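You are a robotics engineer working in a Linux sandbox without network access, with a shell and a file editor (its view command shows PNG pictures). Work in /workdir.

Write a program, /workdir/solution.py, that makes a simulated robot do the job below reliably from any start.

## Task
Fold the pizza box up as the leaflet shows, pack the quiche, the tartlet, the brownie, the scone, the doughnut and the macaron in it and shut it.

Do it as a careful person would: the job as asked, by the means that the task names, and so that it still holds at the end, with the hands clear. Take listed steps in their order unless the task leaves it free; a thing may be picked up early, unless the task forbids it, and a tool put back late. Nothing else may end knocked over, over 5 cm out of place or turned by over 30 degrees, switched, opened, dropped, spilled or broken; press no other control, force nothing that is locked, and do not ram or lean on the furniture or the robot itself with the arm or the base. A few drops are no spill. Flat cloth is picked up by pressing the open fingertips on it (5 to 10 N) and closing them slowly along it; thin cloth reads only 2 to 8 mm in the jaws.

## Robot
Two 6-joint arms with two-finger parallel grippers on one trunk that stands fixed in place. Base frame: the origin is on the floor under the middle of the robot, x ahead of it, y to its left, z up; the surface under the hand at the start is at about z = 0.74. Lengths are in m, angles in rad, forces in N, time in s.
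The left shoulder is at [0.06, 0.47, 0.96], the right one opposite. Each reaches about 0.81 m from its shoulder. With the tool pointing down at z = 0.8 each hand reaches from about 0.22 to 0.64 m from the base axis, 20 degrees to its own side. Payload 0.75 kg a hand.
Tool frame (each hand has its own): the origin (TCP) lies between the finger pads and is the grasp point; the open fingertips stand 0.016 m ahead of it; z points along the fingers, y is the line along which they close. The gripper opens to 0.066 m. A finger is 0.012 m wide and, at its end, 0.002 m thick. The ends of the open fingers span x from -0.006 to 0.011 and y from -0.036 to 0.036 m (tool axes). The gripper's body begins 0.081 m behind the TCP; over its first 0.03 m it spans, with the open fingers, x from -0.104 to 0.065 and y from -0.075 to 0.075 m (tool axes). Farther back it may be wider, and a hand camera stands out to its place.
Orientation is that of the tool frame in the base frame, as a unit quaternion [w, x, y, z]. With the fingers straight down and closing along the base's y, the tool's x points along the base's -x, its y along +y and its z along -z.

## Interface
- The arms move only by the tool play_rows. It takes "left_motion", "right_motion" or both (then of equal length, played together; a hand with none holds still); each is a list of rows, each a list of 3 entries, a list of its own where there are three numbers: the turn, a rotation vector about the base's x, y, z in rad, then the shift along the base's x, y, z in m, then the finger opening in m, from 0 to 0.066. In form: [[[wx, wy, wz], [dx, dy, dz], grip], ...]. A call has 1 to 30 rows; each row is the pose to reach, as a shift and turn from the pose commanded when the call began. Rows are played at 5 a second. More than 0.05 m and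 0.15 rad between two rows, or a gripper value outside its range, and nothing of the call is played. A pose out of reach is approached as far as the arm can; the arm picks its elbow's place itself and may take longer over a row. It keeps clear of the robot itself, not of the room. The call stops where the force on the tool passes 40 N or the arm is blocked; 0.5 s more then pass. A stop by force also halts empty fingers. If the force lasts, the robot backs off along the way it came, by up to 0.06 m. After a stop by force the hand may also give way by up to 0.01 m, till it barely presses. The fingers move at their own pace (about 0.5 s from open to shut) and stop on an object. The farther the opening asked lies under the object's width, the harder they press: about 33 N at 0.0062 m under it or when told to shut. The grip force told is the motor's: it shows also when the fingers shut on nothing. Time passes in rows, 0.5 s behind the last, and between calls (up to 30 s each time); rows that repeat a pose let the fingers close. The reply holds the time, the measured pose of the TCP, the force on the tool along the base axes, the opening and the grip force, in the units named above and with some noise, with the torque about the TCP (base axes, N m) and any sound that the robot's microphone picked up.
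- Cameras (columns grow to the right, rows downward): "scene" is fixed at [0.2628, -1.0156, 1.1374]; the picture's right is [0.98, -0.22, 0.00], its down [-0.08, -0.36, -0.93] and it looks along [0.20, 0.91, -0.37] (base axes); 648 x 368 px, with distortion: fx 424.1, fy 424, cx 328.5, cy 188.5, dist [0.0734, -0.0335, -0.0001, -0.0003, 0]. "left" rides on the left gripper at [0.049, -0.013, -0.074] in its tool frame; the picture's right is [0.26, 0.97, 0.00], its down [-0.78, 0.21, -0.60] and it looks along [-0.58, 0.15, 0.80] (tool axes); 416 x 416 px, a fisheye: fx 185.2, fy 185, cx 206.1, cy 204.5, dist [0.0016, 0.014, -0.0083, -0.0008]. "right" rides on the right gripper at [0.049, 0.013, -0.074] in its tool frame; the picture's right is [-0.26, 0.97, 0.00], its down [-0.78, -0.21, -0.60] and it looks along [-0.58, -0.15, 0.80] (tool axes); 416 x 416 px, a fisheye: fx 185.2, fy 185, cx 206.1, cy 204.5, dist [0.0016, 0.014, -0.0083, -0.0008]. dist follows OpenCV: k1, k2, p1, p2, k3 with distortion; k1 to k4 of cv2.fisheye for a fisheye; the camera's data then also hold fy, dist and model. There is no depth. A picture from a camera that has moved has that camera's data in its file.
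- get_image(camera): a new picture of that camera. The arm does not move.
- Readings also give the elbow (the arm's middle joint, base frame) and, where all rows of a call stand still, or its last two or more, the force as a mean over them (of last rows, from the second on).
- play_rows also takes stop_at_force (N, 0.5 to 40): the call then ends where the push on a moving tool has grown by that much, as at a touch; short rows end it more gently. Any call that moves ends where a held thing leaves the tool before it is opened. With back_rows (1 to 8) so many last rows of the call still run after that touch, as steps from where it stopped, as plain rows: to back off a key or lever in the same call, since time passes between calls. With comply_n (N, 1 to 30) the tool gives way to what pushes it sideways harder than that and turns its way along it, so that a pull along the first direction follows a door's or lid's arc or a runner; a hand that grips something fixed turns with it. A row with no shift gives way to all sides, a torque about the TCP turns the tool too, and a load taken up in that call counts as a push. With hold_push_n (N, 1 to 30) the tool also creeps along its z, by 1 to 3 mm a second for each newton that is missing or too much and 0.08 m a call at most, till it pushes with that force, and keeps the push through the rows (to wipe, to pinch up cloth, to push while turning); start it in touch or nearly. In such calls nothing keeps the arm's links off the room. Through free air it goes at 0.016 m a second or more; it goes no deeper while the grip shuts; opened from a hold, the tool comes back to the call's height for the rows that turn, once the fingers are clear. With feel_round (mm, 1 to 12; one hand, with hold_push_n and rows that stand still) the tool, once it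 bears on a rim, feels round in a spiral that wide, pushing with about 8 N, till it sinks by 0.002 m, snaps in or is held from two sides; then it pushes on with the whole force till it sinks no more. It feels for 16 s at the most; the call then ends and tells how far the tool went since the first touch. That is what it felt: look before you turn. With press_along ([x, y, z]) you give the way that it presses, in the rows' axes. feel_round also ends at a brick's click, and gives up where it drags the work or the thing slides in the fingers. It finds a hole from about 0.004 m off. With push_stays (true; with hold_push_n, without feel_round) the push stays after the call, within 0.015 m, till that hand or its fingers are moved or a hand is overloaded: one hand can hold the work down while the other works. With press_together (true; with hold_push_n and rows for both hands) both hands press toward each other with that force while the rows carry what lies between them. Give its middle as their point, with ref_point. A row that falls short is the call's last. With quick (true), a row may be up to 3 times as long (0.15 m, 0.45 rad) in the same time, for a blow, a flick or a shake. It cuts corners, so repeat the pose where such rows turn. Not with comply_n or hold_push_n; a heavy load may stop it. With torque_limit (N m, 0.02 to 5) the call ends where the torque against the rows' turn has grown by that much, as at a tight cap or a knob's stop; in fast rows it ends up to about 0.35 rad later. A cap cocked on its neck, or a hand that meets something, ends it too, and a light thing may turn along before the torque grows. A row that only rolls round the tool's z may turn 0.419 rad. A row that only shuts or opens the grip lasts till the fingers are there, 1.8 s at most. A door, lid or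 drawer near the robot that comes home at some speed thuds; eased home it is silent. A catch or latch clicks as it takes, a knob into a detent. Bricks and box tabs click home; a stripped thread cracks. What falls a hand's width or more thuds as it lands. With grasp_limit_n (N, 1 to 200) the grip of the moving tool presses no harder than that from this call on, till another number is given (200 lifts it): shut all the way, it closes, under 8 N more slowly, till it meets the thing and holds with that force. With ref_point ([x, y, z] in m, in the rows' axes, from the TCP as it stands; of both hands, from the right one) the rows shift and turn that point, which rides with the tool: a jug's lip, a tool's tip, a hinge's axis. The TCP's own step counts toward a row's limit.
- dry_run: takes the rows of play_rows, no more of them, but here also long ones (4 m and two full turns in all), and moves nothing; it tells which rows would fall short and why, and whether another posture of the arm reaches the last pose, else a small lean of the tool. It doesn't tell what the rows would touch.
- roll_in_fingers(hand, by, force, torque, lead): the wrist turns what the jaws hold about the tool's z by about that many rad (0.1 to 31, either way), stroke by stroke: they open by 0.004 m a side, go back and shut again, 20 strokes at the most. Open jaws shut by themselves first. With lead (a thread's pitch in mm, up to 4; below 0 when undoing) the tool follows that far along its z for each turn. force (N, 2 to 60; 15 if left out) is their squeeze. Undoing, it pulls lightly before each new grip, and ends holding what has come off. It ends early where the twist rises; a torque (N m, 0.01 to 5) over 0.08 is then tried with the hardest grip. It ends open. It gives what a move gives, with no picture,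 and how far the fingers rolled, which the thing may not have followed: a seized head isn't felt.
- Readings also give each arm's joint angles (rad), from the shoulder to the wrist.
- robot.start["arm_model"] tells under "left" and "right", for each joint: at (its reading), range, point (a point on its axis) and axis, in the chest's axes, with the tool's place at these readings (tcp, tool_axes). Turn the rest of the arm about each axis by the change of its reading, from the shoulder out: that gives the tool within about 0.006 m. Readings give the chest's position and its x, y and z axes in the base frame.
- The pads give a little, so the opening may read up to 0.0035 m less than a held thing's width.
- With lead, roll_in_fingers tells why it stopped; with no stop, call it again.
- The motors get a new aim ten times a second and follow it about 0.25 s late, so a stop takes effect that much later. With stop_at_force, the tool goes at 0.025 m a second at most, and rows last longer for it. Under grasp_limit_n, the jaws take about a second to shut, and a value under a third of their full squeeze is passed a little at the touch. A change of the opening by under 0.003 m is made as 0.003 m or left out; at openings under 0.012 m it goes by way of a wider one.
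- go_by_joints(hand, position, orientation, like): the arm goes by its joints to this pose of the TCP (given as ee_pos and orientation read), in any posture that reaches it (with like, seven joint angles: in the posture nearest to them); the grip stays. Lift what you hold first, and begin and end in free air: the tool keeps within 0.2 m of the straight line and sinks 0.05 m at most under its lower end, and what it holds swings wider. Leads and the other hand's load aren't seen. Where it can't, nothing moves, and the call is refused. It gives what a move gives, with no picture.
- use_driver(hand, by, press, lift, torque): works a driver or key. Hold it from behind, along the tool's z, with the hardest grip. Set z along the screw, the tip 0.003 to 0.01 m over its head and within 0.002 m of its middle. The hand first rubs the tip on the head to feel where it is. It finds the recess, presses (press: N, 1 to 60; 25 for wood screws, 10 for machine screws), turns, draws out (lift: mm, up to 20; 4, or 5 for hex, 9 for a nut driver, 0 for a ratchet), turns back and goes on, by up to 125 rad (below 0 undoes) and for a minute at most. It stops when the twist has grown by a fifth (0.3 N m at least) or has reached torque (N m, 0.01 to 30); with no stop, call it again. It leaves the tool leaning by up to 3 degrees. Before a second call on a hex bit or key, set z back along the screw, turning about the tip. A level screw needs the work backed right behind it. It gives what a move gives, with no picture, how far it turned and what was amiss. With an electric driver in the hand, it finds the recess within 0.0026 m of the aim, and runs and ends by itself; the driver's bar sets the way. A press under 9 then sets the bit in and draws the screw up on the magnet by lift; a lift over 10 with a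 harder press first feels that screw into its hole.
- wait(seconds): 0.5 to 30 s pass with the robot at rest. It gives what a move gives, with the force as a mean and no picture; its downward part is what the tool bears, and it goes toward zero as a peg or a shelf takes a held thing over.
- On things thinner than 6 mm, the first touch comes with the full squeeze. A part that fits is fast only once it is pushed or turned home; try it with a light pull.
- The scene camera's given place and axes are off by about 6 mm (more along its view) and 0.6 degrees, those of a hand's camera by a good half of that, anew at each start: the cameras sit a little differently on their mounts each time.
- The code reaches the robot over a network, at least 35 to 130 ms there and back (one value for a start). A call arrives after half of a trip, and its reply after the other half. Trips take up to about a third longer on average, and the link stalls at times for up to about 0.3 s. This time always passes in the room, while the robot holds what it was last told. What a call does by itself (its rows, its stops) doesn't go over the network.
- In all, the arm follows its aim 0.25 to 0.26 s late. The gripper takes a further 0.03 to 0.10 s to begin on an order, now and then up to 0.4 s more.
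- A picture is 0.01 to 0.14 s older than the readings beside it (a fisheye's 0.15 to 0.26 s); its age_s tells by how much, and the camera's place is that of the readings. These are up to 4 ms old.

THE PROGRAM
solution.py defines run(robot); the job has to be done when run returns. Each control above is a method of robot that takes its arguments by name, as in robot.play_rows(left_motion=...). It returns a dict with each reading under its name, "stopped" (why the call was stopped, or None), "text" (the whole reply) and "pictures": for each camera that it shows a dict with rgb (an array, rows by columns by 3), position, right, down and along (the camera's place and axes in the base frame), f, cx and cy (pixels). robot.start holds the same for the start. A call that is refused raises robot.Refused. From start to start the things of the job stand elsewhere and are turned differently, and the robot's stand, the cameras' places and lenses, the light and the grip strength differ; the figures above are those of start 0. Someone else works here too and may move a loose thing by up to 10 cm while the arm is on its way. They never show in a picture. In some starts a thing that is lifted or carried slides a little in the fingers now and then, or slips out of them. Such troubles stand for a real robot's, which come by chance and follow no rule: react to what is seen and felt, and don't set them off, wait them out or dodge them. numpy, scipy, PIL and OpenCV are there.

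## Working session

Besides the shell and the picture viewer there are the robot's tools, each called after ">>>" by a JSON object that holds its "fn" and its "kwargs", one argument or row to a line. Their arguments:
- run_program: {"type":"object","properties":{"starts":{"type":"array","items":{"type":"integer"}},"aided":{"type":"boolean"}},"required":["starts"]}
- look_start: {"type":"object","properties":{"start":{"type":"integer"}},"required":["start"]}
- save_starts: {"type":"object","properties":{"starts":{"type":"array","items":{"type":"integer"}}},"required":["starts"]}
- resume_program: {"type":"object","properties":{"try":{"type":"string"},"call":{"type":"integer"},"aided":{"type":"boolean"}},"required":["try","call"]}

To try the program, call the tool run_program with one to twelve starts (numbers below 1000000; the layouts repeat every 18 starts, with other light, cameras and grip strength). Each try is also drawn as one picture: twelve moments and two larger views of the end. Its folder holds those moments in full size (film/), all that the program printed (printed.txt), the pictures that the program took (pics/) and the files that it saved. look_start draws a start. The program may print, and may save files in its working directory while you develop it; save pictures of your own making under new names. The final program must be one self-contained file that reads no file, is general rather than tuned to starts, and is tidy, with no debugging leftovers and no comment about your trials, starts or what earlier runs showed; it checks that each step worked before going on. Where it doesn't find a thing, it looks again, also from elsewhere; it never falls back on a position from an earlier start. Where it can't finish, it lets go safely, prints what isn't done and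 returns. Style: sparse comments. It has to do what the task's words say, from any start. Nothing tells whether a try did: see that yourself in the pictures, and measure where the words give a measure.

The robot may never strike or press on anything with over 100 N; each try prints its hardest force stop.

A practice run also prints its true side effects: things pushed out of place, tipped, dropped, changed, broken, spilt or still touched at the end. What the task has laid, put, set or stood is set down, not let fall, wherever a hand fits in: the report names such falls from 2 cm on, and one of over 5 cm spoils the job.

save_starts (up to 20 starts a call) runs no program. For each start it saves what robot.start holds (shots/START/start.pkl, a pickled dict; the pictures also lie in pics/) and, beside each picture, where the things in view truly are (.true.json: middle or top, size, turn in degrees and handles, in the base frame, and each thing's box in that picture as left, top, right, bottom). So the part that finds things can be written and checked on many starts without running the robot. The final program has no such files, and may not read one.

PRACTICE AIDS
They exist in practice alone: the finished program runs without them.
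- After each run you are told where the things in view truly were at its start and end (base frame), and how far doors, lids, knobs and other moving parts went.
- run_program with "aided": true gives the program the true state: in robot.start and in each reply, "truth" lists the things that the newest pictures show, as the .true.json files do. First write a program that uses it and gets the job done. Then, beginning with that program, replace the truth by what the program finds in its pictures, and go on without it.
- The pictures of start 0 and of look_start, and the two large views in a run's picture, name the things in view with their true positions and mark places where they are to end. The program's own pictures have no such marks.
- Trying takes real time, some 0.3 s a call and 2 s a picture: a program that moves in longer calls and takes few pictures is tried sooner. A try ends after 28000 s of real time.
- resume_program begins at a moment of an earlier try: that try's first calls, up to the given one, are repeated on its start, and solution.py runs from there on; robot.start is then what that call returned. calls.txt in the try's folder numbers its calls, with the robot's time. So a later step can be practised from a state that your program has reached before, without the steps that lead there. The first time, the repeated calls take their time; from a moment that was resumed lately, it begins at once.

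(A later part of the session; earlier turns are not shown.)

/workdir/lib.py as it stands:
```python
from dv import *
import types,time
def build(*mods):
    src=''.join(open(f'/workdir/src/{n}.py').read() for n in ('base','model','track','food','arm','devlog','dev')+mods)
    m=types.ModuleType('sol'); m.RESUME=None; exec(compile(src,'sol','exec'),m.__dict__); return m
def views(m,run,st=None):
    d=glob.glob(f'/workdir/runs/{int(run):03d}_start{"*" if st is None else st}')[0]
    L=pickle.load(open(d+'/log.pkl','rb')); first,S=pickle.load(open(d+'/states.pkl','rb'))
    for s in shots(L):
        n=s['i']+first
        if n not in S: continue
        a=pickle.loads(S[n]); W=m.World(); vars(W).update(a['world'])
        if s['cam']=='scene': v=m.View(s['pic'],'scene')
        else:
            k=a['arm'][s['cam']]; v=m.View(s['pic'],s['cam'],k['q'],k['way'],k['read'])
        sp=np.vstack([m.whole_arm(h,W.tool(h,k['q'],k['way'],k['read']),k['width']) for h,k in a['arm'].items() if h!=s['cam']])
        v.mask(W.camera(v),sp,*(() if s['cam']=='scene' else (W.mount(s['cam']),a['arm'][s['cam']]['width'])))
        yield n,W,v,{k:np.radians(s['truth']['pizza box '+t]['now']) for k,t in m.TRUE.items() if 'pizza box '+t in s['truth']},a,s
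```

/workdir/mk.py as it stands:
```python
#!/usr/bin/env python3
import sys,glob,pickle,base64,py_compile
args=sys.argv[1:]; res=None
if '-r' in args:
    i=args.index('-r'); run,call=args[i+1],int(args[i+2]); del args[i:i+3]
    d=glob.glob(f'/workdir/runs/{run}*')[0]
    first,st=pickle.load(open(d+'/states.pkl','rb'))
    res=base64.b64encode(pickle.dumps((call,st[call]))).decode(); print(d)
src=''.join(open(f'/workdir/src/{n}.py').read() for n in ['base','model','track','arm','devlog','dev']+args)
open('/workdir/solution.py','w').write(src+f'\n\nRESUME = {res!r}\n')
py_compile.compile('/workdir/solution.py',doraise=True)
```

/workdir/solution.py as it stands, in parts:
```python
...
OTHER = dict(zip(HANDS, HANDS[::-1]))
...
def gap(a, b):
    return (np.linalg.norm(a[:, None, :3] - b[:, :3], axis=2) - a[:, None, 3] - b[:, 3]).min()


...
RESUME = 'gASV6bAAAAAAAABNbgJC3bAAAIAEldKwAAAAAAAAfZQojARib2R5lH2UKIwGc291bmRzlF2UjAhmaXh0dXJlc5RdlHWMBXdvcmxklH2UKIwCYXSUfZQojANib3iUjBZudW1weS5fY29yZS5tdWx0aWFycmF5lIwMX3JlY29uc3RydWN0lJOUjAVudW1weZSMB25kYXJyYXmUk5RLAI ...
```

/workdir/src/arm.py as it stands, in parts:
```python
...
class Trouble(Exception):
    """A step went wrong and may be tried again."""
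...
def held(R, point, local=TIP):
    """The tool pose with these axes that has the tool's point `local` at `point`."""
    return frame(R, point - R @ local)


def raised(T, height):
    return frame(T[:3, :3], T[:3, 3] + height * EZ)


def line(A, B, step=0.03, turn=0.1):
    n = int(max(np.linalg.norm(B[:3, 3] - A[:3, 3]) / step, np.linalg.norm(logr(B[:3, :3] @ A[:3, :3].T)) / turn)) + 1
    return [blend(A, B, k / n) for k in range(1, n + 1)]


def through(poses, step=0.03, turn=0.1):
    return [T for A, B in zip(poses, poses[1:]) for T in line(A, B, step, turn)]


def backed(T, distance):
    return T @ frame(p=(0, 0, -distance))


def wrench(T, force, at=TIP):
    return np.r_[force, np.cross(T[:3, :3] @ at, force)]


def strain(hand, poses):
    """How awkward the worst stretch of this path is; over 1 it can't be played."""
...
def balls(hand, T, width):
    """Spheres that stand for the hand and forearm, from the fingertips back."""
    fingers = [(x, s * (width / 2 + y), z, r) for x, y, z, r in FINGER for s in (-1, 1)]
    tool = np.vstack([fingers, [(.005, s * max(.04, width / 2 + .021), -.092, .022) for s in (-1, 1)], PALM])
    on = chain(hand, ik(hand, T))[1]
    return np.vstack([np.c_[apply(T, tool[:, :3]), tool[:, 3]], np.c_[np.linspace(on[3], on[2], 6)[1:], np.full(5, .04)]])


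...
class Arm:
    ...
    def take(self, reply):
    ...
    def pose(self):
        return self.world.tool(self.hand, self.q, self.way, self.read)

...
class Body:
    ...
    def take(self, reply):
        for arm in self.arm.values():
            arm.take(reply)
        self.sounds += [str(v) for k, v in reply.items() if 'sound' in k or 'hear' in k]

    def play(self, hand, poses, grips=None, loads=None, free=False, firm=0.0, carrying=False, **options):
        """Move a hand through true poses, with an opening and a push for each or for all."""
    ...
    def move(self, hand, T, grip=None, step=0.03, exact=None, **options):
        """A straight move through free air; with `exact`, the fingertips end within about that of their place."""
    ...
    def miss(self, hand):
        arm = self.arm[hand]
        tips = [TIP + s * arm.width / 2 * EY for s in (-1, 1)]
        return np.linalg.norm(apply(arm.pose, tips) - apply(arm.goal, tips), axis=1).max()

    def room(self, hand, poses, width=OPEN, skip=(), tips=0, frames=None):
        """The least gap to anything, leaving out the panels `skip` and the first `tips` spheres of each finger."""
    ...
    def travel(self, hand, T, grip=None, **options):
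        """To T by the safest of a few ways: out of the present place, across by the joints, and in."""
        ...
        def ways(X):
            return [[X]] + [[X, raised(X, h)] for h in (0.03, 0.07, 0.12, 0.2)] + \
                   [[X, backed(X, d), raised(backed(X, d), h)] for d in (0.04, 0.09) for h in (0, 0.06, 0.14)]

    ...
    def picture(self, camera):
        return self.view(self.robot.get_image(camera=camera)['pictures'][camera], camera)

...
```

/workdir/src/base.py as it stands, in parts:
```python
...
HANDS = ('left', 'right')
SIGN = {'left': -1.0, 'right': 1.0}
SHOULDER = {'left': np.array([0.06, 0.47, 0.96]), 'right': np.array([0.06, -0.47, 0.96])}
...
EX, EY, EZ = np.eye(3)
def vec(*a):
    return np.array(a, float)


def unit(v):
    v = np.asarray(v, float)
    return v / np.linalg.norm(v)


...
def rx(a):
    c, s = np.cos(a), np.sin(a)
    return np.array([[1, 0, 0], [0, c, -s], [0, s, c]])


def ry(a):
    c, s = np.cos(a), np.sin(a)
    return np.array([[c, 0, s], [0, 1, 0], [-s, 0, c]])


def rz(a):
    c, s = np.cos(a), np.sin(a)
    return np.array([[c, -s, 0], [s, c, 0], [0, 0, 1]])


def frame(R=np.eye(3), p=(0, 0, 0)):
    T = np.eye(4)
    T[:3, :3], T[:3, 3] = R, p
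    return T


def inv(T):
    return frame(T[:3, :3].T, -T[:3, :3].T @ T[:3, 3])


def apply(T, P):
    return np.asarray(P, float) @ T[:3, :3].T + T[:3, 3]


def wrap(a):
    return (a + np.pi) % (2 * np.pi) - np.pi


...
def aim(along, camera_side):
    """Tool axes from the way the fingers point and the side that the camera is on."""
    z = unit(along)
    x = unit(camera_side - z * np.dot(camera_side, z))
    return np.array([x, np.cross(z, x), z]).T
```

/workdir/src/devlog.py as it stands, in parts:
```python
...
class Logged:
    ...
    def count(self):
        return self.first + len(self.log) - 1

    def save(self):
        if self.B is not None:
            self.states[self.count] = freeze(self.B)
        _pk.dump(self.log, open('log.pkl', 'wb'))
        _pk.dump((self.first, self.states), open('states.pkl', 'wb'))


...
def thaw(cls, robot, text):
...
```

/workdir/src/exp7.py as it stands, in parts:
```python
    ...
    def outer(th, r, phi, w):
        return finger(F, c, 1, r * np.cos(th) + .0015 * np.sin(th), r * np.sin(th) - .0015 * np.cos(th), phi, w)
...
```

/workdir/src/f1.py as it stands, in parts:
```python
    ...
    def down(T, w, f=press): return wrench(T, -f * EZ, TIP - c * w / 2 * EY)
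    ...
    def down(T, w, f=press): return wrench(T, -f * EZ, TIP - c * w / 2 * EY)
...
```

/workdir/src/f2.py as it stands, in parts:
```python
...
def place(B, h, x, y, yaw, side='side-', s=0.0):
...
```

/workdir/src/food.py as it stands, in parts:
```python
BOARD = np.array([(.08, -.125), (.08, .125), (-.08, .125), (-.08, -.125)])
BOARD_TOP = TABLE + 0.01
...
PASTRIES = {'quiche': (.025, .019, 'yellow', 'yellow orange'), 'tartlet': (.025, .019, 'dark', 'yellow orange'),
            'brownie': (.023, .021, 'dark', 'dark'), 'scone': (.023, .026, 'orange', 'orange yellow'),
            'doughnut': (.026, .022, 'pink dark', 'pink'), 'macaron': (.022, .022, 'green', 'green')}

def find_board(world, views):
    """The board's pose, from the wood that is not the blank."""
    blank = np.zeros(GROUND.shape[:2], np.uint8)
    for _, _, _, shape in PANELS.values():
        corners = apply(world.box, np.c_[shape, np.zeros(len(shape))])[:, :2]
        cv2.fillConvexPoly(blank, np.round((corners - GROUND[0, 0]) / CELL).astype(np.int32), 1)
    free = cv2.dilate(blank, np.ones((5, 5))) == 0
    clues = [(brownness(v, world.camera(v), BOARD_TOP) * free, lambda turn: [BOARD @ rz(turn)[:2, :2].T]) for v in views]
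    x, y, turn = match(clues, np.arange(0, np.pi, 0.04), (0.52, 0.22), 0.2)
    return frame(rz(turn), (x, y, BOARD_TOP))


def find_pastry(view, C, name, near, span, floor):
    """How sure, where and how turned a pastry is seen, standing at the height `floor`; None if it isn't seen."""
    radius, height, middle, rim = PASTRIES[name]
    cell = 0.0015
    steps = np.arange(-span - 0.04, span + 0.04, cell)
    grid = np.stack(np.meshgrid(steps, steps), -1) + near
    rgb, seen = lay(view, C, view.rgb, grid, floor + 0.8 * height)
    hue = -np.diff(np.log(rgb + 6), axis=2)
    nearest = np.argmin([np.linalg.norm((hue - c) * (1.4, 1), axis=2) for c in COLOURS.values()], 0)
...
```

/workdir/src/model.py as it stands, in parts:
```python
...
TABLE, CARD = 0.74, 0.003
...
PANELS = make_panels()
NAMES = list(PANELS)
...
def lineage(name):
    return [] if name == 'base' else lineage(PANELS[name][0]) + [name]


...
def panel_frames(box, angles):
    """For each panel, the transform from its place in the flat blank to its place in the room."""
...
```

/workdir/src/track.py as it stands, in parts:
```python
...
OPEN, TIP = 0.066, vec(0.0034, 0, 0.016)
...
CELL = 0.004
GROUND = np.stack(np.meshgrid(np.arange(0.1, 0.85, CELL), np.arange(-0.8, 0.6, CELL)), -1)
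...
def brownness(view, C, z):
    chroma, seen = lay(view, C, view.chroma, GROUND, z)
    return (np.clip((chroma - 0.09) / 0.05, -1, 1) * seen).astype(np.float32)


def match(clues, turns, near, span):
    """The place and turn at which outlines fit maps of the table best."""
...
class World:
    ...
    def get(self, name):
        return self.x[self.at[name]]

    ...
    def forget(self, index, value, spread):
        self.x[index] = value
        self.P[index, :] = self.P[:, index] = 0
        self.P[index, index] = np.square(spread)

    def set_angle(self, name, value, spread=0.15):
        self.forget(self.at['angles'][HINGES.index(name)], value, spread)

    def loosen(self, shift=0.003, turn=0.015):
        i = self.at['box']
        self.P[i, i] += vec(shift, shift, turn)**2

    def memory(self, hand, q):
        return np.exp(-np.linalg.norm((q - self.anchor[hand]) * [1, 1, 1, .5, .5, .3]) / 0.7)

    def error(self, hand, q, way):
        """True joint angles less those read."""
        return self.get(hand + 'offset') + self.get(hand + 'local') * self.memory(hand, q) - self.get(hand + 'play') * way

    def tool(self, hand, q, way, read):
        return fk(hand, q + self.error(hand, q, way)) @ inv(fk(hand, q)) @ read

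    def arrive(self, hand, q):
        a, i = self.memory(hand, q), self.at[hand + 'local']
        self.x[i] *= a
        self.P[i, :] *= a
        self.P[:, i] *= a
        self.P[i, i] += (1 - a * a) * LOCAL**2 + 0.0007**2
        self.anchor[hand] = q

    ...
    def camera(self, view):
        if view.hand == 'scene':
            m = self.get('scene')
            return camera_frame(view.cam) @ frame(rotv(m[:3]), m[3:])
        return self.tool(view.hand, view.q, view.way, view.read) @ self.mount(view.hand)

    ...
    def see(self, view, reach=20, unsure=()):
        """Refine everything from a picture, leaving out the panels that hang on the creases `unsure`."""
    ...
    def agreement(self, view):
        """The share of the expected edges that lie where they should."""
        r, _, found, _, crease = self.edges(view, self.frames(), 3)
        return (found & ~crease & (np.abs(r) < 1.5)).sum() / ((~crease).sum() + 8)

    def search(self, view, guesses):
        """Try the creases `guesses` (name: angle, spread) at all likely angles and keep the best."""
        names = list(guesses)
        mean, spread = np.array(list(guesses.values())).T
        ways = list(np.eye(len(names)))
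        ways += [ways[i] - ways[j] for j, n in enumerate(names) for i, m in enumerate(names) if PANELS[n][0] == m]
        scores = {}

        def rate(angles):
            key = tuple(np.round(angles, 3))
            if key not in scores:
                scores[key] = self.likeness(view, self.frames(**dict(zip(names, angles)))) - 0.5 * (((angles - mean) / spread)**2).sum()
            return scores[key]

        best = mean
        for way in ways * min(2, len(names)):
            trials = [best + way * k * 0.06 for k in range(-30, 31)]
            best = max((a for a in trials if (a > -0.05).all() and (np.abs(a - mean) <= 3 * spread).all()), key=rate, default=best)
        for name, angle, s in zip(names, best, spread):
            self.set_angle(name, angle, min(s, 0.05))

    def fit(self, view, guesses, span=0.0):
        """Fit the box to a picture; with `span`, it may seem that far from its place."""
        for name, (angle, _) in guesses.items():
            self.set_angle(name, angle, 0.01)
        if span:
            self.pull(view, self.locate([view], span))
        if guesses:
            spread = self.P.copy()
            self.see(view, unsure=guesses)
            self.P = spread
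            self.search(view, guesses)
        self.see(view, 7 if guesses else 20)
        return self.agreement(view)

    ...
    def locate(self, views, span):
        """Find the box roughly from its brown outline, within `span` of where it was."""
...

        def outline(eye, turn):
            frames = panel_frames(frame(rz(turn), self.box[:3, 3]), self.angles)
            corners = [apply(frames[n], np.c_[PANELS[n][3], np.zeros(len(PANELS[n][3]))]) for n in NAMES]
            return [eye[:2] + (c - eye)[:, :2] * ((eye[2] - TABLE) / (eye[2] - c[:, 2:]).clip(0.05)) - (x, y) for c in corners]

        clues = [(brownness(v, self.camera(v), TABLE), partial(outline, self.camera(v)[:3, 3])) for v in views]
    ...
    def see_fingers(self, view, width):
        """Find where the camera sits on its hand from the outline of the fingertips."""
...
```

```bash
cd /workdir; cp src/track.py src/track_v2.py; python3 - <<'E'
import re
p='src/track.py'; s=open(p).read()
s=s.replace('''    def loosen(self, shift=0.003, turn=0.015):
        i = self.at['box']
        self.P[i, i] += vec(shift, shift, turn)**2
''','''    def loosen(self, shift=0.003, turn=0.015):
        i, j = self.at['box'], self.at['angles']
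        self.P[i, i] += vec(shift, shift, turn)**2
        self.P[j, j] += (np.abs(self.x[j]) > 0.05) * 0.015**2

    def crease(self, name, s=0.0):
        """A frame on a crease, s from its middle: x toward the panel that hangs on it, z up from the other."""
        parent, at, way, _ = PANELS[name]
        x = vec(*way, 0)
        return self.frames()[parent] @ frame(np.array([x, np.cross(EZ, x), EZ]).T, vec(*at, 0) + s * np.abs(np.cross(x, EZ)))

    def shadows(self, eye, z, turn):
        """The panels' outlines as they lie on the plane z when seen from `eye`, with the box turned so."""
        frames = panel_frames(frame(rz(turn), self.box[:3, 3]), self.angles)
        corners = [apply(frames[n], np.c_[PANELS[n][3], np.zeros(len(PANELS[n][3]))]) for n in NAMES]
        return [eye[:2] + (c - eye)[:, :2] * ((eye[2] - z) / (eye[2] - c[:, 2:]).clip(0.05)) for c in corners]
''')
s=s.replace('''        def outline(eye, turn):
            frames = panel_frames(frame(rz(turn), self.box[:3, 3]), self.angles)
            corners = [apply(frames[n], np.c_[PANELS[n][3], np.zeros(len(PANELS[n][3]))]) for n in NAMES]
            return [eye[:2] + (c - eye)[:, :2] * ((eye[2] - TABLE) / (eye[2] - c[:, 2:]).clip(0.05)) - (x, y) for c in corners]
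''','''        def outline(eye, turn):
            return [shape - (x, y) for shape in self.shadows(eye, TABLE, turn)]
''')
s=s.replace('''        """Try the creases `guesses` (name: angle, spread) at all likely angles and keep the best."""''',
'''        """Try the creases `guesses` (name: angle, spread) at all likely angles; tells which of them the picture settles."""''')
s=s.replace('''            self.set_angle(name, angle, min(s, 0.05))

''','''            self.set_angle(name, angle, min(s, 0.05))
        lead = [min(rate(best) - rate(best + k * way) for k in (-.48, -.36, -.24, .24, .36, .48)) for way in ways[:len(names)]]
        self.leads = dict(zip(names, lead))  #dev
        return [name for name, by in zip(names, lead) if by > 3]

''')
s=s.replace('''        """Fit the box to a picture; with `span`, it may seem that far from its place."""
''','''        """Fit the box, which may seem `span` off its place, to a picture; tells how well, and which guesses it settles."""
        settled = []
''')
s=s.replace('''            self.search(view, guesses)
        self.see(view, 7 if guesses else 20)
        return self.agreement(view)''','''            settled = self.search(view, guesses)
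        self.see(view, 7 if guesses else 20)
        return self.agreement(view), settled''')
s=s.replace('''        return (found & ~crease & (np.abs(r) < 1.5)).sum() / ((~crease).sum() + 8)''','''        self.expected = (~crease).sum()  #dev
        return (found & ~crease & (np.abs(r) < 1.5)).sum() / ((~crease).sum() + 8)''')
open(p,'w').write(s)
p='src/food.py'; s=open(p).read()
old=s[s.index('def find_board'):s.index('def find_pastry')]
new='''def find_board(world, views):
    """The board's pose, from the wood that is not the box."""
    clues = []
    for view in views:
        C, box = world.camera(view), np.zeros(GROUND.shape[:2], np.uint8)
        for shape in world.shadows(C[:3, 3], BOARD_TOP, world.get('box')[2]):
            cv2.fillConvexPoly(box, np.round((shape - GROUND[0, 0]) / CELL).astype(np.int32), 1)
        free = cv2.dilate(box, np.ones((5, 5))) == 0
        clues.append((brownness(view, C, BOARD_TOP) * free, lambda turn: [BOARD @ rz(turn)[:2, :2].T]))
    x, y, turn = match(clues, np.arange(0, np.pi, 0.04), (0.5, 0.25), 0.28)
    return frame(rz(turn), (x, y, BOARD_TOP))


'''
s=s.replace(old,new); open(p,'w').write(s)
E
cat > src/work.py <<'E'


PARKED = {h: frame(aim(-EZ, -EX), (0.28, -s * 0.33, 0.98)) for h, s in SIGN.items()}
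PITCHES = np.arange(-0.6, 0.61, 0.15)
CORNER = 0.0049 * EX


class Failed(Exception):
    """A step can't be done."""


def leaning(hand, point, tilt, spin=0.0):
    """Tool axes that lean away from the shoulder, with the jaws level and the camera underneath."""
    out = rz(spin) @ unit((point - SHOULDER[hand]) * [1, 1, 0])
    return aim(out * np.sin(tilt) - EZ * np.cos(tilt), -out)


def standing(R, point):
    """The tool pose that has the low edge of its fingertips at `point`."""
    return held(R, point, TIP - CORNER * np.clip(8 * R[2, 0], -1, 1))


class Worker(Body):
    """Looking, choosing postures, holding and shifting the box, and trying again."""

    def __init__(self, robot):
        super().__init__(robot)
        self.unsure, self.board, self.food = {}, None, {}

    def calibrate(self, view):
        if view.hand != 'scene':
            self.world.arrive(view.hand, view.q)
            arm = self.arm[view.hand]
            if arm.width > 0.03 and arm.squeeze < 2:
                self.world.see_fingers(view, arm.width)
        return view

    def study(self, view, spans=(0, 0.05, 0.13)):
        """Fit the box to a picture, also allowing that it has been moved; false if it isn't seen."""
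        world = self.world
        self.calibrate(view)
        world.loosen()
        x, P = world.x, world.P
        best = 0.35, x, P, None
        tried = []  #dev
        for span in spans:
            world.x, world.P = x.copy(), P.copy()
            if span > 0.1:
                world.loosen(0.05, 0.2)
            score, settled = world.fit(view, self.unsure, span)
            tried.append((score, world.expected))  #dev
            best = max(best, (score - 1.5 * span, world.x, world.P, settled), key=lambda k: k[0])
            if best[0] > 0.6:
                break
        _, world.x, world.P, settled = best
        looked(self, view, tried, settled)  #dev
        self.unsure = {n: guess for n, guess in self.unsure.items() if n not in (settled or ())}
        return settled is not None

    def look(self, hand):
        """Check that the box is where the move was planned for."""
        before = self.world.get('box')
        if not self.study(self.picture(hand)):
            raise Trouble('the box is not seen')
        if np.abs((self.world.get('box') - before) * (1, 1, 0.12)).max() > 0.025:
            raise Trouble('the box has moved')

    def glance(self, hand, **guesses):
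        """See what a move has done to the box."""
        self.world.loosen(0.01, 0.04)
        if not self.study(self.picture(hand)):
            self.survey()

    def expect(self, name, angle, spread=0.3):
        self.unsure[name] = angle, spread
        self.world.set_angle(name, angle, 0.01)

    def vantages(self, hands, point, distance=0.15):
        """Poses to look at a point from, the easiest first."""
        poses = [(h, held(leaning(h, point, tilt, spin), point, distance * EZ), abs(tilt - 0.5) + 0.3 * abs(spin))
                 for h, tilt, spin in product(hands, (0.2, 0.55, 0.9), (0, -0.8, 0.8))]
        rated = [(self.cost(h, [T], margin=0.04, tips=0) + bias, h, T) for h, T, bias in poses]
        return [(h, T) for cost, h, T in sorted(rated, key=lambda k: k[0]) if cost < 3]

    def survey(self):
        """Look at the box from one side after another, till it and the creases last worked on are known."""
        frames, seen = self.world.frames(), False
        name = next(iter(self.unsure), 'base')
        point = apply(frames[name], vec(*np.mean(PANELS[name][3], 0), 0))
        for hand in HANDS:
            self.clear(hand)
        for hand, T in self.vantages(HANDS, point)[:4]:
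            self.park(OTHER[hand])
            self.travel(hand, T, OPEN)
            seen |= self.study(self.picture(hand))
            if seen and not self.unsure:
                break
        if not seen:
            for hand in HANDS:
                self.park(hand)
            self.discover([self.picture(c) for c in ('scene', 'right', 'left')])
        self.unsure = {}

    def discover(self, views):
        """Find the box anywhere before the robot, and the board."""
        world = self.world
        world.forget(world.at['box'], (0.42, -0.18, 0), 0.1)
        world.forget(world.at['box'], world.locate(views, 0.24), (0.02, 0.02, 0.05))
        if sum(self.study(view, (0, 0.08)) for view in views) < 2:
            raise Trouble('the box is not found')
        self.board = find_board(world, views)
        self.obstruct()

    def obstruct(self, *leave):
        """List what the hands have to keep off, besides the box."""
        ring = np.array([(np.cos(a), np.sin(a)) for a in np.arange(8) * np.pi / 4])
        beyond_box = frame(ry(np.pi / 2), (0.6, -0.3, TABLE + 0.1)), np.array([(.1, -.25), (.1, .25), (-.1, .25), (-.1, -.25)])
        self.fixtures = [beyond_box, (self.board if self.food else raised(self.board, 0.026), BOARD)]
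        self.fixtures += [(frame(p=p + k * PASTRIES[n][1] * EZ), ring * 0.027)
                          for n, (p, _) in self.food.items() if n not in leave for k in (0.3, 1)]

    def angle(self, *names):
        """The sum of these creases' angles, as seen."""
        if set(names) & set(self.unsure):
            self.survey()
        return sum(self.world.angles[n] for n in names)

    def attempt(self, what, done, action, tries=8):
        for _ in range(tries):
            try:
                if done():
                    return
                tell(self, f'== {what}')  #dev
                action()
            except Trouble as trouble:
                print(f'{what}: {trouble}')
                self.recover()
        if not done():
            raise Failed(what)

    def recover(self):
        for _ in range(2):
            try:
                return self.survey()
            except Trouble as trouble:
                print(f'looking again: {trouble}')

    def clear(self, hand):
        """Let go and draw back, if the hand is down at the work."""
        arm = self.arm[hand]
        T = arm.pose
        if T[2, 3] < TABLE + 0.07 or self.room(hand, [T], arm.width) < 0.005:
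            self.play(hand, [raised(T, 0.002)] * 3, min(OPEN, arm.width + 0.015 * (arm.grip > 0 or arm.width > 0.001)))
            self.play(hand, through([T, backed(T, 0.06), raised(backed(T, 0.06), 0.03)]))

    def park(self, hand):
        if np.linalg.norm(self.arm[hand].pose[:3, 3] - PARKED[hand][:3, 3]) > 0.04:
            self.travel(hand, PARKED[hand])

    def choose(self, options, path, bias, margin=0.004, **room):
        """The option (a hand, and more) whose path is easiest and clearest."""
        rated = []
        for option in sorted(options, key=lambda k: bias(*k)):
            if rated and bias(*option) > min(rated)[0]:
                break
            poses = path(*option)
            rated.append((self.cost(option[0], poses, margin=margin, **room) + bias(*option), len(rated), option, poses))
        cost, _, option, poses = min(rated)
        print('  chose', *[np.round(k, 2) if not isinstance(k, str) else k for k in option], f'cost {cost:.2f} strain {strain(option[0], poses):.2f}')  #dev
        if strain(option[0], poses) > 1.8:
            raise Trouble('out of reach')
        return option

    def bear_down(self, hand, T, force):
        self.play(hand, [T] * 4, loads=[wrench(T, -f * EZ) for f in np.linspace(2, force, 4)])

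    def lift_off(self, hand, height=0.08):
        T = self.arm[hand].goal
        self.play(hand, [raised(T, 0.002)] + line(T, raised(T, height)), free=True)

    def pin(self, hand, spots, busy):
        """Hold the box down with a fingertip, away from the poses `busy` of the other hand."""
        others = np.vstack([balls(OTHER[hand], T, OPEN) for T in busy])

        def path(hand, spot, tilt):
            point = apply(self.world.box, (*spot, 0.001))
            T = standing(leaning(hand, point, tilt), point)
            return [raised(T, 0.06), raised(T, 0.006), T]

        def bias(*k):
            return abs(k[2] - 0.3) + 30 * max(0, 0.04 - gap(balls(hand, path(*k)[2], 0), others))

        self.park(OTHER[hand])
        how = self.choose(product([hand], spots, np.arange(0, 0.81, 0.1)), path, bias, width=0)
        self.travel(hand, path(*how)[0], 0.0)
        self.look(hand)
        self.move(hand, path(*how)[1], exact=0.002)
        self.bear_down(hand, path(*how)[2], 12)
        tell(self, 'pinned', hand)  #dev

    def board_edge(self, x):
        """The board's least y in the lane of a box at x."""
        corners = apply(self.board, np.c_[BOARD, np.zeros(4)])
        rim = np.vstack([np.linspace(a, b, 20) for a, b in zip(corners, np.roll(corners, 1, 0))])
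        return rim[np.abs(rim[:, 0] - x) < 0.16, 1].min(initial=1.0)

    def put(self, near, far, y, room):
        """See that the box stands square between two x, at y but `room` short of the board."""
        for _ in range(3):
            x0, y0, yaw = self.world.get('box')
            x = np.clip(x0, near + 0.005, far - 0.005)
            y1 = min(y, self.board_edge(x) - room)
            if near - 0.007 < x0 < far + 0.007 and -0.025 < y0 - y1 < 0.02 and abs(yaw) < 0.1:
                return
            way = min(y0, y1, min(self.board_edge(x0), self.board_edge(x)) - room - 0.1 * abs(yaw)) if abs(yaw) > 0.15 else min(y0, y1)
            self.drag([(x0, way, yaw), (x, way, 0), (x, y1, 0)])

    def drag(self, stops):
        """Slide the box through these places (x, y, turn) under two fingertips."""
        world, boxes = self.world, [frame(rz(yaw), (x, y, TABLE + CARD / 2)) for x, y, yaw in stops]
        u = np.clip(0.36 - stops[0][0], -0.03, 0.05)

        def path(hand, v, tilt, spin):
            point = apply(boxes[-1], (u, v, 0.001))
            hold = inv(boxes[-1]) @ standing(leaning(hand, point, tilt, spin), point)
            return [raised(world.box @ hold, 0.07)] + [box @ hold for box in [world.box] + boxes]

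        def bias(hand, v, tilt, spin):
            return strain(hand, path(hand, v, tilt, spin)) + 0.5 * tilt + 0.2 * abs(spin) + 3 * abs(v)

        self.park('left')
        how = self.choose(product(['right'], (0, -0.04), (0, 0.15, 0.3, 0.45, 0.6), (0, -0.5, 0.5)), lambda *k: path(*k)[:2], bias)
        self.travel('right', path(*how)[0], OPEN)
        self.look('right')
        poses = path(*how)[1:]
        self.move('right', raised(poses[0], 0.006))
        self.bear_down('right', poses[0], 12)
        poses = through(poses, 0.012, 0.04)
        self.play('right', poses, loads=[wrench(T, -12 * EZ) for T in poses])
        tell(self, f'dragged to {np.round(stops[-1], 3)}', 'right')  #dev
        self.lift_off('right')
        world.forget(world.at['box'], stops[-1], (0.01, 0.01, 0.06))
        self.glance('right')
E
cat > src/fold.py <<'E'


FLAT = 0.1
LENGTH = {'side': 0.0496, 'wing': 0.0418, 'flap': 0.0416, 'top': 0.0543}
SPOTS = {'side': (0, -0.03, 0.03, -0.06, 0.06), 'wing': (-0.01, -0.04, 0.02), 'flap': (0, -0.03, 0.03), 'top': (0, -0.015, 0.015)}


def along(a):
    return vec(np.cos(a), np.sin(a))


def outward(a):
    return vec(np.sin(a), -np.cos(a))


def finger(F, c, pitch, x, z, roll, w):
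    """The tool across the crease F, with the low corner of its inner fingertip at (x, z); c tells which way round it is."""
    R = ry(-roll) @ rx(pitch) @ aim(-EZ, c * EY)
    return F @ held(R, vec(x, 0, z), TIP - np.clip(c * pitch * 10, -1, 1) * CORNER - c * w / 2 * EY)


class Fold:
    """One fingertip holds the card down inside a crease while the other bends the panel beyond it."""

    def __init__(self, job, name, hand, c, pitch, s):
        self.job, self.name, self.hand, self.c, self.pitch, self.s = job, name, hand, c, pitch, s
        self.arm, self.length, self.floor = job.arm[hand], LENGTH[name.strip('+-')], 0.0
        self.creases = ['top', 'inner'] if name == 'top' else [name]
        self.update()

    def update(self):
        world = self.job.world
        self.F, self.start = world.crease(self.name, self.s), sum(world.angles[n] for n in self.creases)

    def at(self, a, z, roll, w):
        return finger(self.F, self.c, self.pitch, -a, z + self.floor, roll, w)

    def tip(self, w):
        return TIP - self.c * w / 2 * EY

    def bear(self, a, states, force, grips=None, **options):
        """Play (roll, opening) states with the inner fingertip pressing; then take its height as the card's."""
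        arm, poses = self.arm, [self.at(a, CARD / 2, *k) for k in states]
        widths = [w for _, w in states]
        loads = [wrench(T, -f * EZ, self.tip(w)) for T, f, w in zip(poses, np.broadcast_to(force, len(poses)), widths)]
        self.job.play(self.hand, poses, widths if grips is None else grips, loads, **options)
        higher = apply(arm.pose, self.tip(arm.width))[2] - apply(poses[-1], self.tip(widths[-1]))[2]
        self.floor, arm.wanted = np.clip(self.floor + higher, -0.005, 0.005), arm.q

    def inside(self):
        """How far the inner fingertip is from the crease."""
        return -apply(inv(self.F) @ self.arm.pose, self.tip(self.arm.width))[0]

    def plan(self, want):
        """The inner fingertip's distance from the crease, the angle that can be reached, and (roll, opening) by angle."""
        length, start = self.length, self.start
        a = min(0.0605 - length * np.cos(start), 0.028 if self.name == 'top' else length + 0.004)
        most = min(0.87, np.arcsin(min(1, 0.026 / a)))

        def edge(t):
            return vec(a, -CARD / 2) + length * along(t) + 0.0015 * outward(t)

        def state(t):
            roll = min(max(np.interp(t, angles, stuck), 0.65 * (t - start - 0.6)), most)
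            w = edge(t) @ along(roll) if t - roll < np.pi / 2 else (0.0015 + a * np.sin(t)) / np.sin(t - roll)
            return roll, min(OPEN, w + 0.004 * (self.name == 'top') * min(1, t / 2))

        # While the edge sticks to the outer pad, the hand has to roll along with it.
        up, angles = edge(start)[1] + 0.0025 * (start < FLAT), np.linspace(start, np.pi, 80)
        edges = vec(a, -CARD / 2) + (length * along(angles.clip(0, 2)) + 0.0015 * outward(angles.clip(0, 2))).T
        stuck = np.maximum.accumulate(np.arctan2(edges[:, 1], edges[:, 0]) - np.arcsin((up / np.linalg.norm(edges, axis=1)).clip(-1, 1)))
        locked = angles[(stuck > most) & (angles - most < 1.05)]
        return a, min(want, *locked, most + np.arccos(max(-1, (0.003 - a * np.cos(most)) / length))), state

    def path(self, want):
        a, end, state = self.plan(want)
        return [self.at(a, 0.06, 0, OPEN)] + [self.at(a, 0, *state(t)) for t in np.linspace(self.start, end, 6)]

    def catch(self, a, w, press):
        """Find the roll at which the outer fingertip skims the table, and shut on the card's edge."""
        job, arm, roll, wide = self.job, self.arm, -0.045, min(OPEN, w + 0.005)
        for _ in range(3):
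            job.move(self.hand, self.at(a, 0.009, roll, wide), wide, exact=0.0015)
            self.bear(a, [(roll, wide)] * 3, [1, 4, 6])
            self.bear(a, [(roll, x) for x in (wide, wide, w + 0.002, w, w)], press, [wide] + [w - 0.009] * 4, grasp_limit_n=6)
            tell(job, f'catch {roll:.3f} floor {self.floor * 1e3:.1f} (w{w * 1e3:.0f}) a{self.inside() * 1e3:.0f}', self.hand)  #dev
            if arm.squeeze > 3 and arm.width > w - 0.005:
                return roll
            roll += 0.015 if self.inside() < a - 0.0025 else -0.015
            self.bear(a, [(roll, x) for x in np.linspace(arm.width + 0.003, wide, 3)], [6, 3, 0])
            job.move(self.hand, self.at(a, 0.03, roll, wide))
            job.look(self.hand)
            self.update()
        raise Trouble('the edge slips from the finger')

    def bend(self, want, hold=0):
        job, hand, arm, press = self.job, self.hand, self.arm, 22
        job.travel(hand, self.at(self.plan(want)[0], 0.035 + 0.03 * np.sin(self.start), 0, OPEN), OPEN)
        job.look(hand)
        self.update()
        a, end, state = self.plan(want)
        last, w, below = self.start, state(self.start)[1], 0
        if last < FLAT:
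            below = self.catch(a, w, press) - state(last)[0]
        else:
            job.move(hand, self.at(a, 0.008, 0, OPEN), exact=0.0015)
            self.bear(a, [(0, OPEN)] * 3, [1, 4, 6])
            self.bear(a, [(0, x) for x in (OPEN, w + 0.002, w)], press, [OPEN, w, w - 0.005], grasp_limit_n=6)
        for name in self.creases:
            job.expect(name, max(self.start, 0.55 * (end - 0.26)) / len(self.creases), 0.3 / len(self.creases))
        while last < end - 0.01 and arm.width > state(last)[1] - 0.009:
            angles = np.linspace(last, min(end, last + 0.55), 7)[1:]
            states, last = [(r + below, x) for r, x in map(state, angles)], angles[-1]
            nip = 0.002 if angles[0] - states[0][0] > 0.95 else 0.008
            self.bear(a, states, press, [x - nip for _, x in states], grasp_limit_n=8.5 if last < 1.6 else 20)
            tell(job, f'bend {np.degrees(last):.0f} r{states[-1][0]:.2f} (w{states[-1][1] * 1e3:.0f}) a{self.inside() * 1e3:.0f}', hand)  #dev
        if hold:
            job.take(job.robot.wait(seconds=hold))
        a, roll = self.inside(), max(0, state(last)[0])
        rolls = np.linspace(roll, roll * (last < 1.6), 8)
        self.bear(a, list(zip(rolls, np.linspace(min(OPEN, arm.width + 0.004), OPEN, 8))), np.linspace(9, 3, 8))
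        clear = self.at(a + 0.006 * rolls[-1], 0.025, rolls[-1], OPEN)
        poses = [self.at(a, z, rolls[-1], OPEN) for z in (0.003, 0.008)] + [clear] + line(clear, self.at(a, 0.07, 0, OPEN))
        job.play(hand, poses, OPEN, free=True)
        job.glance(hand)


def on_inner(front, top, inner, r):
    """A point on the outer face of the inner wall, seen along the front crease."""
    return 0.05 * along(front) + 0.007 * along(front + top) + r * along(front + top + inner) + 0.0015 * outward(front + top + inner)


def on_lid(back, lid, r):
    return 0.05 * along(back) + r * along(back + lid) + 0.0015 * outward(back + lid)


def jaws(outer, tilt, push=(0, 0), w=OPEN):
    """Both fingertips and their pushes, from the outer one, seen along the front crease."""
    return np.array([outer, outer + w * vec(-np.cos(tilt), np.sin(tilt)), push, (0, 0)])


def straddle(F, c, pitch, state):
    """The tool's pose, opening and load for such a state."""
    outer, inner, *pushes = state
    w = np.linalg.norm(inner - outer)
    T = finger(F, c, pitch, *inner, -np.arctan2(inner[1] - outer[1], outer[0] - inner[0]), w)
    return T, w, sum(wrench(T, F[:3, :3] @ vec(f[0], 0, f[1]), TIP + side * c * w / 2 * EY) for f, side in zip(pushes, (1, -1)))


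def raising(top, inner):
    """The outer fingertip scoops up the inner wall's edge, stands the front wall up and creases its top."""
    lean = 0.42

    def scoop(front):
        a = front + top + inner
        d = np.interp(front, [0, 0.5, 0.9], [(on_inner(0, top, inner, 0.0473)[1] - 0.002) / np.cos(lean), 0.012, 0.02])
        tip = on_inner(front, top, inner, 0.0473 - d)
        if a < np.pi / 2 - lean:
            tip = on_inner(front, top, inner, 0.0473) - d * vec(np.sin(lean), np.cos(lean))
        push = outward(a) * np.interp(front, [0, 0.26, 1.5], [0, 1, 2.5]) + along(a) * np.interp(front, [0, 0.5, 0.9], [3, 2, 0])
        return jaws(tip, lean, -push)

    def crease(t):
        i, r = np.interp(t, [top, 1.5], [inner, 0.3]), np.interp(t, [top, 0.8], [0.027, 0.012])
        return jaws(on_inner(1.53, t, i, r), np.interp(t, [top, 1.2], [lean, 0.3]), -outward(1.53 + t + i) * (0.05 + 0.13 * t) / (r + 0.007))

    states = [jaws(scoop(0)[0] + (0.012, z), lean) for z in (0.05, 0.002)]
    return states + [scoop(f) for f in np.linspace(0, 1.5, 7)] + [crease(t) for t in np.linspace(top, 1.5, 8)[1:-1]]


def rolling(front0, top0, inner0):
    """One fingertip backs the front wall while the other rolls the inner wall over and down."""
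    r = 0.027

    def state(front, top, inner, bend=1.0, back=0.0):
        a = front + top + inner
        tip = on_inner(front, top, inner, r) + back * outward(a)
        low = np.interp(top + inner, [1.3, 2.2, 3.14], [0.036, 0.03, 0.023])
        d = tip - low * along(front) - 0.0015 * outward(front)
        tilt = np.arctan2(d[1], -d[0])
        push = -outward(a) * bend * 0.12 / r
        backing = -outward(front) * max(0, 0.12 - tip[0] * push[1] + tip[1] * push[0]) / low * (tilt < 0.8)
        return np.array([tip + min(OPEN, np.linalg.norm(d)) * along(-min(tilt, 0.8)), tip, backing, push])

    states = [state(front0, top0, inner0, 0, 0.015)]
    states.insert(0, states[0] + [(0, 0.05), (0, 0.05), (0, 0), (0, 0)])
    states += [state(front0 + k * (1.47 - front0), top0 + 0.15 * k, inner0 + 0.08 * k, 0.5 * k) for k in np.linspace(0, 1, 5)]
    first = min(top0 + inner0 + 0.23, 1.85)
    for both in np.linspace(first + 0.17, 2.55, max(2, round((2.55 - first) / 0.17))):
        top = np.interp(both, [first, 1.9, 3.14], [min(top0 + 0.15, 1.4), 1.4, 1.55])
        states.append(state(np.interp(both, [2, 2.9], [1.47, 1.55]), top, both - top))
    return states


def ear_pose(world, name, c, pitch, roll, angle, up=0.0, returning=False):
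    """The pose and opening with one fingertip behind the side wall and the other on its ear."""
    sx, sy = (1 if name[-1] == '+' else -1), (1 if name[0] == 'f' else -1)
    R = ry(sx * roll) @ rx(pitch) @ aim(-EZ, c * EY)
    side = 1.58 if returning else np.interp(angle, [1.3, 2.0], [world.angles['side' + name[-1]], 1.55])
    u = 0.046 * np.sin(angle) - 0.008 * np.clip(1.8 - angle, 0, 1)
    v = 0.046 * np.cos(angle) + 0.009 - np.interp(angle, [1.6, 2.8], [0, 0.004])
    w = np.clip(u + (0.002 if returning else np.interp(angle, [1.4, 2.0], [0.02, 0.002])), 0.002, OPEN)
    point = vec(sx * (0.0965 + 0.042 * np.cos(side) - u), sy * (0.098 + v), 0.042 * np.sin(side) + u * np.cos(side) + up)
    return world.box @ held(R, point, TIP - 0.016 * EZ - sx * np.sign(R[0, 1]) * w / 2 * EY), w
E
cat > src/job.py <<'E'


EARS = ('back ear-', 'back ear+', 'front ear+', 'front ear-')
WALL = ('front', 'top', 'inner')


class Job(Worker):
    def __init__(self, robot):
        super().__init__(robot)
        self.locked, self.strokes, self.packed = False, {}, []

    def fold(self, name, want, hold=0):
        flat = Fold(self, name, 'right', 1, 0, 0).start < FLAT
        self.park('left')
        how = self.choose(product(['right'], (-1, 1), PITCHES, SPOTS[name.strip('+-')]),
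                          lambda *k: Fold(self, name, *k).path(want),
                          lambda hand, c, pitch, s: abs(pitch) * (8 if flat else 0.7) + 3 * abs(s),
                          skip=[n for n in NAMES if name in lineage(n)], width=0.04)
        Fold(self, name, *how).bend(want, hold)

    def side(self, name):
        self.put(*((0.385, 0.42) if name == 'side-' else (0.37, 0.41)), -0.21, 0.23)
        angle = self.angle(name)
        self.fold(name, 0.8 if angle < FLAT else 2.0 if angle < 0.7 else 2.4, 10 * (angle >= 0.7))

    def ear(self, name):
        self.put(0.385, 0.4, -0.21, 0.23)

        def at(hand, *k):
            return ear_pose(self.world, name, *k)

        def path(*k):
            return [at(*k, -0.3, 0.045)[0]] + [at(*k, angle)[0] for angle in (-0.3, 1.5, 3)]

        for hand in HANDS:
            self.park(hand)
        how = self.choose(product(HANDS, (-1, 1), PITCHES, (0, 0.15, -0.15, 0.3, -0.3)), path,
                          lambda hand, c, pitch, roll: 0.8 * abs(pitch) + 1.5 * abs(roll),
                          skip=[name, 'side' + name[-1]], width=0.04)
        hand = how[0]
        self.pin(OTHER[hand], [(0, -0.16)] if hand == 'left' else [(-0.04, 0.19), (0, 0.13)], path(*how))
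        self.travel(hand, *at(*how, -0.3, 0.045))
        self.look(hand)
        self.move(hand, *at(*how, -0.3), exact=0.003)
        self.expect(name, 1.57)
        for angles in np.split(np.linspace(-0.2, 3, 24), 3):
            self.play(hand, *zip(*[at(*how, a) for a in angles]), grasp_limit_n=15)
            tell(self, f'ear {np.degrees(angles[-1]):.0f}', hand)  #dev
        poses, widths = zip(*[at(*how, a, 0, True) for a in np.r_[np.linspace(3, 1.2, 14)[1:], 1.2]],
                            at(*how, 1.2, 0.02, True), at(*how, 1.2, 0.05))
        self.play(hand, poses, (self.arm[hand].grip,) + widths[:-1], free=True)
        self.lift_off(OTHER[hand])
        self.glance(hand)

    def lift_top(self):
        self.put(0.385, 0.4, -0.21, 0.23)
        self.fold('top', 0.95)

    def work_wall(self, states):
        """Pin the box and bring the left hand to the second of the states that `states` gives."""
        def path(hand, c, pitch, s):
            return [straddle(self.world.crease('front', s), c, pitch, state)[0] for state in states()[::2]]

        self.park('right')
        _, c, pitch, s = how = self.choose(product(['left'], (-1, 1), np.arange(-0.6, 0.61, 0.1), (0, -0.015, 0.015)), path,
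                                           lambda hand, c, pitch, s: abs(pitch) + 5 * abs(s), margin=-1)
        self.pin('right', [(0, -0.07)], path(*how))
        self.travel('left', *straddle(self.world.crease('front', s), c, pitch, states()[0])[:2])
        self.look('left')
        at, states = partial(straddle, self.world.crease('front', s), c, pitch), states()
        self.move('left', *at(states[1])[:2], exact=0.002)
        return at, states[1:]

    def follow(self, at, a, b, firm):
        self.play('left', *zip(*[at(a + t * (b - a)) for t in (1 / 3, 2 / 3, 1)]), firm=firm, grasp_limit_n=200)
        tell(self, f'step (w{at(b)[1] * 1e3:.0f})', 'left')  #dev
        return self.miss('left') < 0.018

    def raise_front(self):
        self.put(0.385, 0.4, -0.17, 0.245)
        at, states = self.work_wall(lambda: raising(self.world.angles['top'], self.world.angles['inner']))
        for name, angle, spread in zip(WALL, (0.54, 0.92, 0.23), (0.2, 0.3, 0.1)):
            self.expect(name, angle, spread)
        if all(self.follow(at, a, b, 0.5 * (k > 3)) for k, (a, b) in enumerate(zip(states, states[1:]))):
            self.take(self.robot.wait(seconds=6))
        self.play('left', [at(jaws(vec(*p), 0.3))[0] for p in ((-0.015, 0.062), (0, 0.07), (0.02, 0.08), (0.04, 0.09))], free=True)
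        self.lift_off('right')
        self.glance('left')

    def roll_in(self):
        self.put(0.375, 0.4, -0.14, 0.22)
        arm = self.arm['left']
        at, states = self.work_wall(lambda: rolling(*[self.world.angles[n] for n in WALL]))
        for name, angle, spread in zip(WALL, (0.9, 1.0, 0.6), (0.2, 0.2, 0.3)):
            self.expect(name, angle, spread)
        for a, b in zip(states, states[1:]):
            if not self.follow(at, a, b, 0.6):
                raise Trouble('the inner wall is stuck')
        turn = [at(jaws(vec(y, z), tilt, w=w)) for tilt, y, z, w in
                ((0.3, 0.003, 0.022, 0.03), (0.1, 0.003, 0.022, 0.033), (-0.12, 0.005, 0.024, 0.034))]
        self.play('left', *zip(*[k for k in turn for _ in range(3)]))
        tell(self, 'turned', 'left')  #dev
        for z in (0.024, 0.014):
            widths = np.repeat([0.028, 0.022, 0.016, 0.008], 2)
            self.play('left', [at(jaws(vec(0.005, z), -0.12, w=max(w, 0.013)))[0] for w in widths], widths)
            tell(self, 'closed', 'left')  #dev
            for tilt in (-0.06, 0, 0.06, 0.12, 0):
                self.play('left', [at(jaws(vec(0.0015 + 0.03 * max(0, -tilt), z), tilt, w=arm.width))[0]] * 3, 0.0)
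                tell(self, f'rock {tilt}', 'left')  #dev
            if arm.width < 0.012:
                for name, angle in zip(WALL, (1.57, 1.38, 1.76)):
                    self.expect(name, angle, 0.15)
                break
            self.play('left', [arm.goal] * 3, arm.width + 0.006)
        self.play('left', [arm.goal] * 6, [arm.width + 0.006] * 3 + [OPEN] * 3)
        self.lift_off('left', 0.06)
        self.lift_off('right')
        self.glance('left')

    def hold_wall(self, leans, force):
        """Press both fingertips of the left hand on the top of the front wall."""
        def path(hand, c, lean):
            return [self.world.box @ standing(rx(lean) @ aim(-EZ, c * EY), vec(0, 0.0965, z)) for z in (0.09, 0.06, 0.0515)]

        how = self.choose(product(['left'], (-1, 1), leans), path, lambda hand, c, lean: abs(lean))
        self.travel('left', path(*how)[0], OPEN)
        self.look('left')
        self.move('left', path(*how)[1], exact=0.0015)
        self.bear_down('left', path(*how)[2], force)
        tell(self, 'on wall', 'left')  #dev

    def press_home(self):
        self.put(0.375, 0.42, -0.14, 0.15)
        self.park('right')
        self.hold_wall(np.arange(-0.6, 0.61, 0.1), 13)
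        T = self.arm['left'].goal
        for force in (18, 23, 28):
            self.play('left', [T] * 3, loads=wrench(T, -force * EZ))
            tell(self, f'down {force}', 'left')  #dev
            self.locked = ' '.join(self.sounds).count('click') >= 2
            if self.locked:
                break
        self.lift_off('left', 0.06)
        for name in WALL:
            self.expect(name, self.world.angles[name], 0.1)
        self.glance('left')

    def front_wall(self):
        front, over = self.angle('front'), self.angle('top', 'inner')
        if front > 1.4 and over > 2.9:
            self.press_home()
        elif front > 0.3 and over > 0.8:
            self.roll_in()
        elif over > 0.17:
            self.raise_front()
        else:
            self.lift_top()

    def wing(self, name):
        self.put(*((0.41, 0.425) if name == 'wing-' else (0.38, 0.42)), -0.13, 0.15)
        angle = self.angle(name)
        self.fold(name, 0.75 if angle < FLAT else 2.0 if angle < 0.6 else 3.1)

    def flap(self):
        self.put(0.38, 0.425, -0.13, 0.15)
        self.fold('flap', 0.75 if self.angle('flap') < FLAT else 1.75)

    def begin(self):
        pictures = self.robot.start['pictures']
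        self.discover([self.view(pictures[c], c) for c in ('scene', 'right', 'left')])

    def work(self):
        if self.board is None:
            self.begin()
        for name in ('side-', 'side+'):
            self.attempt(name, lambda: self.angle(name) > 1.3, partial(self.side, name))
        for name in EARS:
            self.attempt(name, lambda: self.angle(name) > 1.42, partial(self.ear, name))
        self.attempt('front wall', lambda: self.locked, self.front_wall, 12)
        for name in ('wing-', 'wing+'):
            self.attempt(name, lambda: self.angle(name) > 1.48, partial(self.wing, name))
        self.attempt('flap', lambda: self.angle('flap') > 0.75, self.flap)
E
cat > src/dev.py <<'E'


TRUE = {'side+': 'left side', 'side-': 'right side', 'front ear+': 'left front ear', 'front ear-': 'right front ear',
        'back ear+': 'left back ear', 'back ear-': 'right back ear', 'wing+': 'left lid wing', 'wing-': 'right lid wing',
        'front': 'front wall', 'top': 'wall top', 'inner': 'inner wall', 'back': 'back wall', 'lid': 'lid', 'flap': 'lid flap'}
SHORT = {k: k.replace('front ear', 'fe').replace('back ear', 'be').replace('side', 's').replace('wing', 'w') for k in TRUE}
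SEEN, LOG = {}, []
import builtins as _bi


def print(*a):
    LOG.append(' '.join(map(str, a)))


def truth(reply):
    return {t['name']: t for t in reply.get('truth', [])}


def tell(B, label, hand=None, least=1.5):
    reply = B.robot.log[-1][2]
    t = truth(reply)
    s = f'{B.robot.count} {label}:'
    for k, n in TRUE.items():
        a = t.get('pizza box ' + n)
        if a and abs(a['now'] - SEEN.get(k, 0)) > least:
            s += f" {SHORT[k]}={a['now']:.0f}"
            SEEN[k] = a['now']
    if 'pizza box' in t:
        b = t['pizza box']
        p = vec(*np.multiply(b['centre'], 1e3), wrap(np.radians(b['yaw'] - 180)) * 57.3, b['tilt'])
        if np.abs(p - SEEN.get('box', 0)).max() > 2.5:
            s += " box(%.0f,%.0f,%.0f,%.0f,t%.0f)" % tuple(p)
            SEEN['box'] = p
    for h in ([hand] if isinstance(hand, str) else hand or []):
        a = B.arm[h]
        p = (apply(a.pose, TIP) - apply(a.goal, TIP)) @ B.world.box[:3, :3] * 1e3
        s += f" {h[0]}({p[0]:.0f},{p[1]:.0f},{p[2]:.0f}) w{a.width*1e3:.0f} g{a.squeeze:.0f} F({a.force[0]:.0f},{a.force[1]:.0f},{a.force[2]:.0f})"
    s += ''.join(f' <{k}: {v}>' for k, v in reply.items() if 'hear' in k)
    print(s)


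def looked(B, view, tried, settled):
    t, W = truth(B.robot.log[-1][2]), B.world
    s = f'look {view.hand[0]} ' + ' '.join(f'{a:.2f}/{n}' for a, n in tried) + (' LOST' if settled is None else '')
    if 'pizza box' in t:
        b = t['pizza box']
        s += ' e(%.0f,%.0f,%.0f)' % tuple((W.get('box') - [*b['centre'][:2], wrap(np.radians(b['yaw'] - 180))]) * [1e3, 1e3, 57.3])
    else:
        s += ' at(%.0f,%.0f,%.0f)' % tuple(W.get('box') * [1e3, 1e3, 57.3])
    for k, n in TRUE.items():
        a, est = t.get('pizza box ' + n), np.degrees(W.angles[k])
        if k in B.unsure or a and abs(a['now'] - est) > 5:
            s += f' [{SHORT[k]}~{est:.0f}' + (f' lead {W.leads[k]:.0f}' if k in B.unsure else '') + (' !' if a and abs(a['now'] - est) > 5 else '') + ']'
    tell(B, s)


def begin(robot, cls):
    B = thaw(cls, robot, RESUME) if RESUME else cls(robot)
    robot.B = B
    return B


def run(robot):
    import traceback, time
    np.set_printoptions(precision=4, suppress=True, linewidth=170)
    robot = Logged(robot)
    t0 = time.process_time()
    try:
        job(robot)
    except Exception:
        print(traceback.format_exc())
    finally:
        robot.save()
        open('log.txt', 'w').write('\n'.join(LOG) + '\n')
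        _bi.print(f'{robot.count} calls, cpu {time.process_time() - t0:.0f}', *[k for k in LOG if not k[0].isdigit() and not k.startswith('  chose')][-8:], sep='\n')
E
cat > src/main.py <<'E'


def job(robot):
    B = begin(robot, Job)
    B.work()
E
sed -i "s/\['base','model','track','arm','devlog','dev'\]+args/['base','model','track','food','arm','work','fold','job','devlog','dev']+args/" mk.py
sed -i "s/('base','model','track','food','arm','devlog','dev')+mods/('base','model','track','food','arm','work','fold','job','devlog','dev')+mods/" lib.py
./mk.py main && echo ok
```

```text
ok
```

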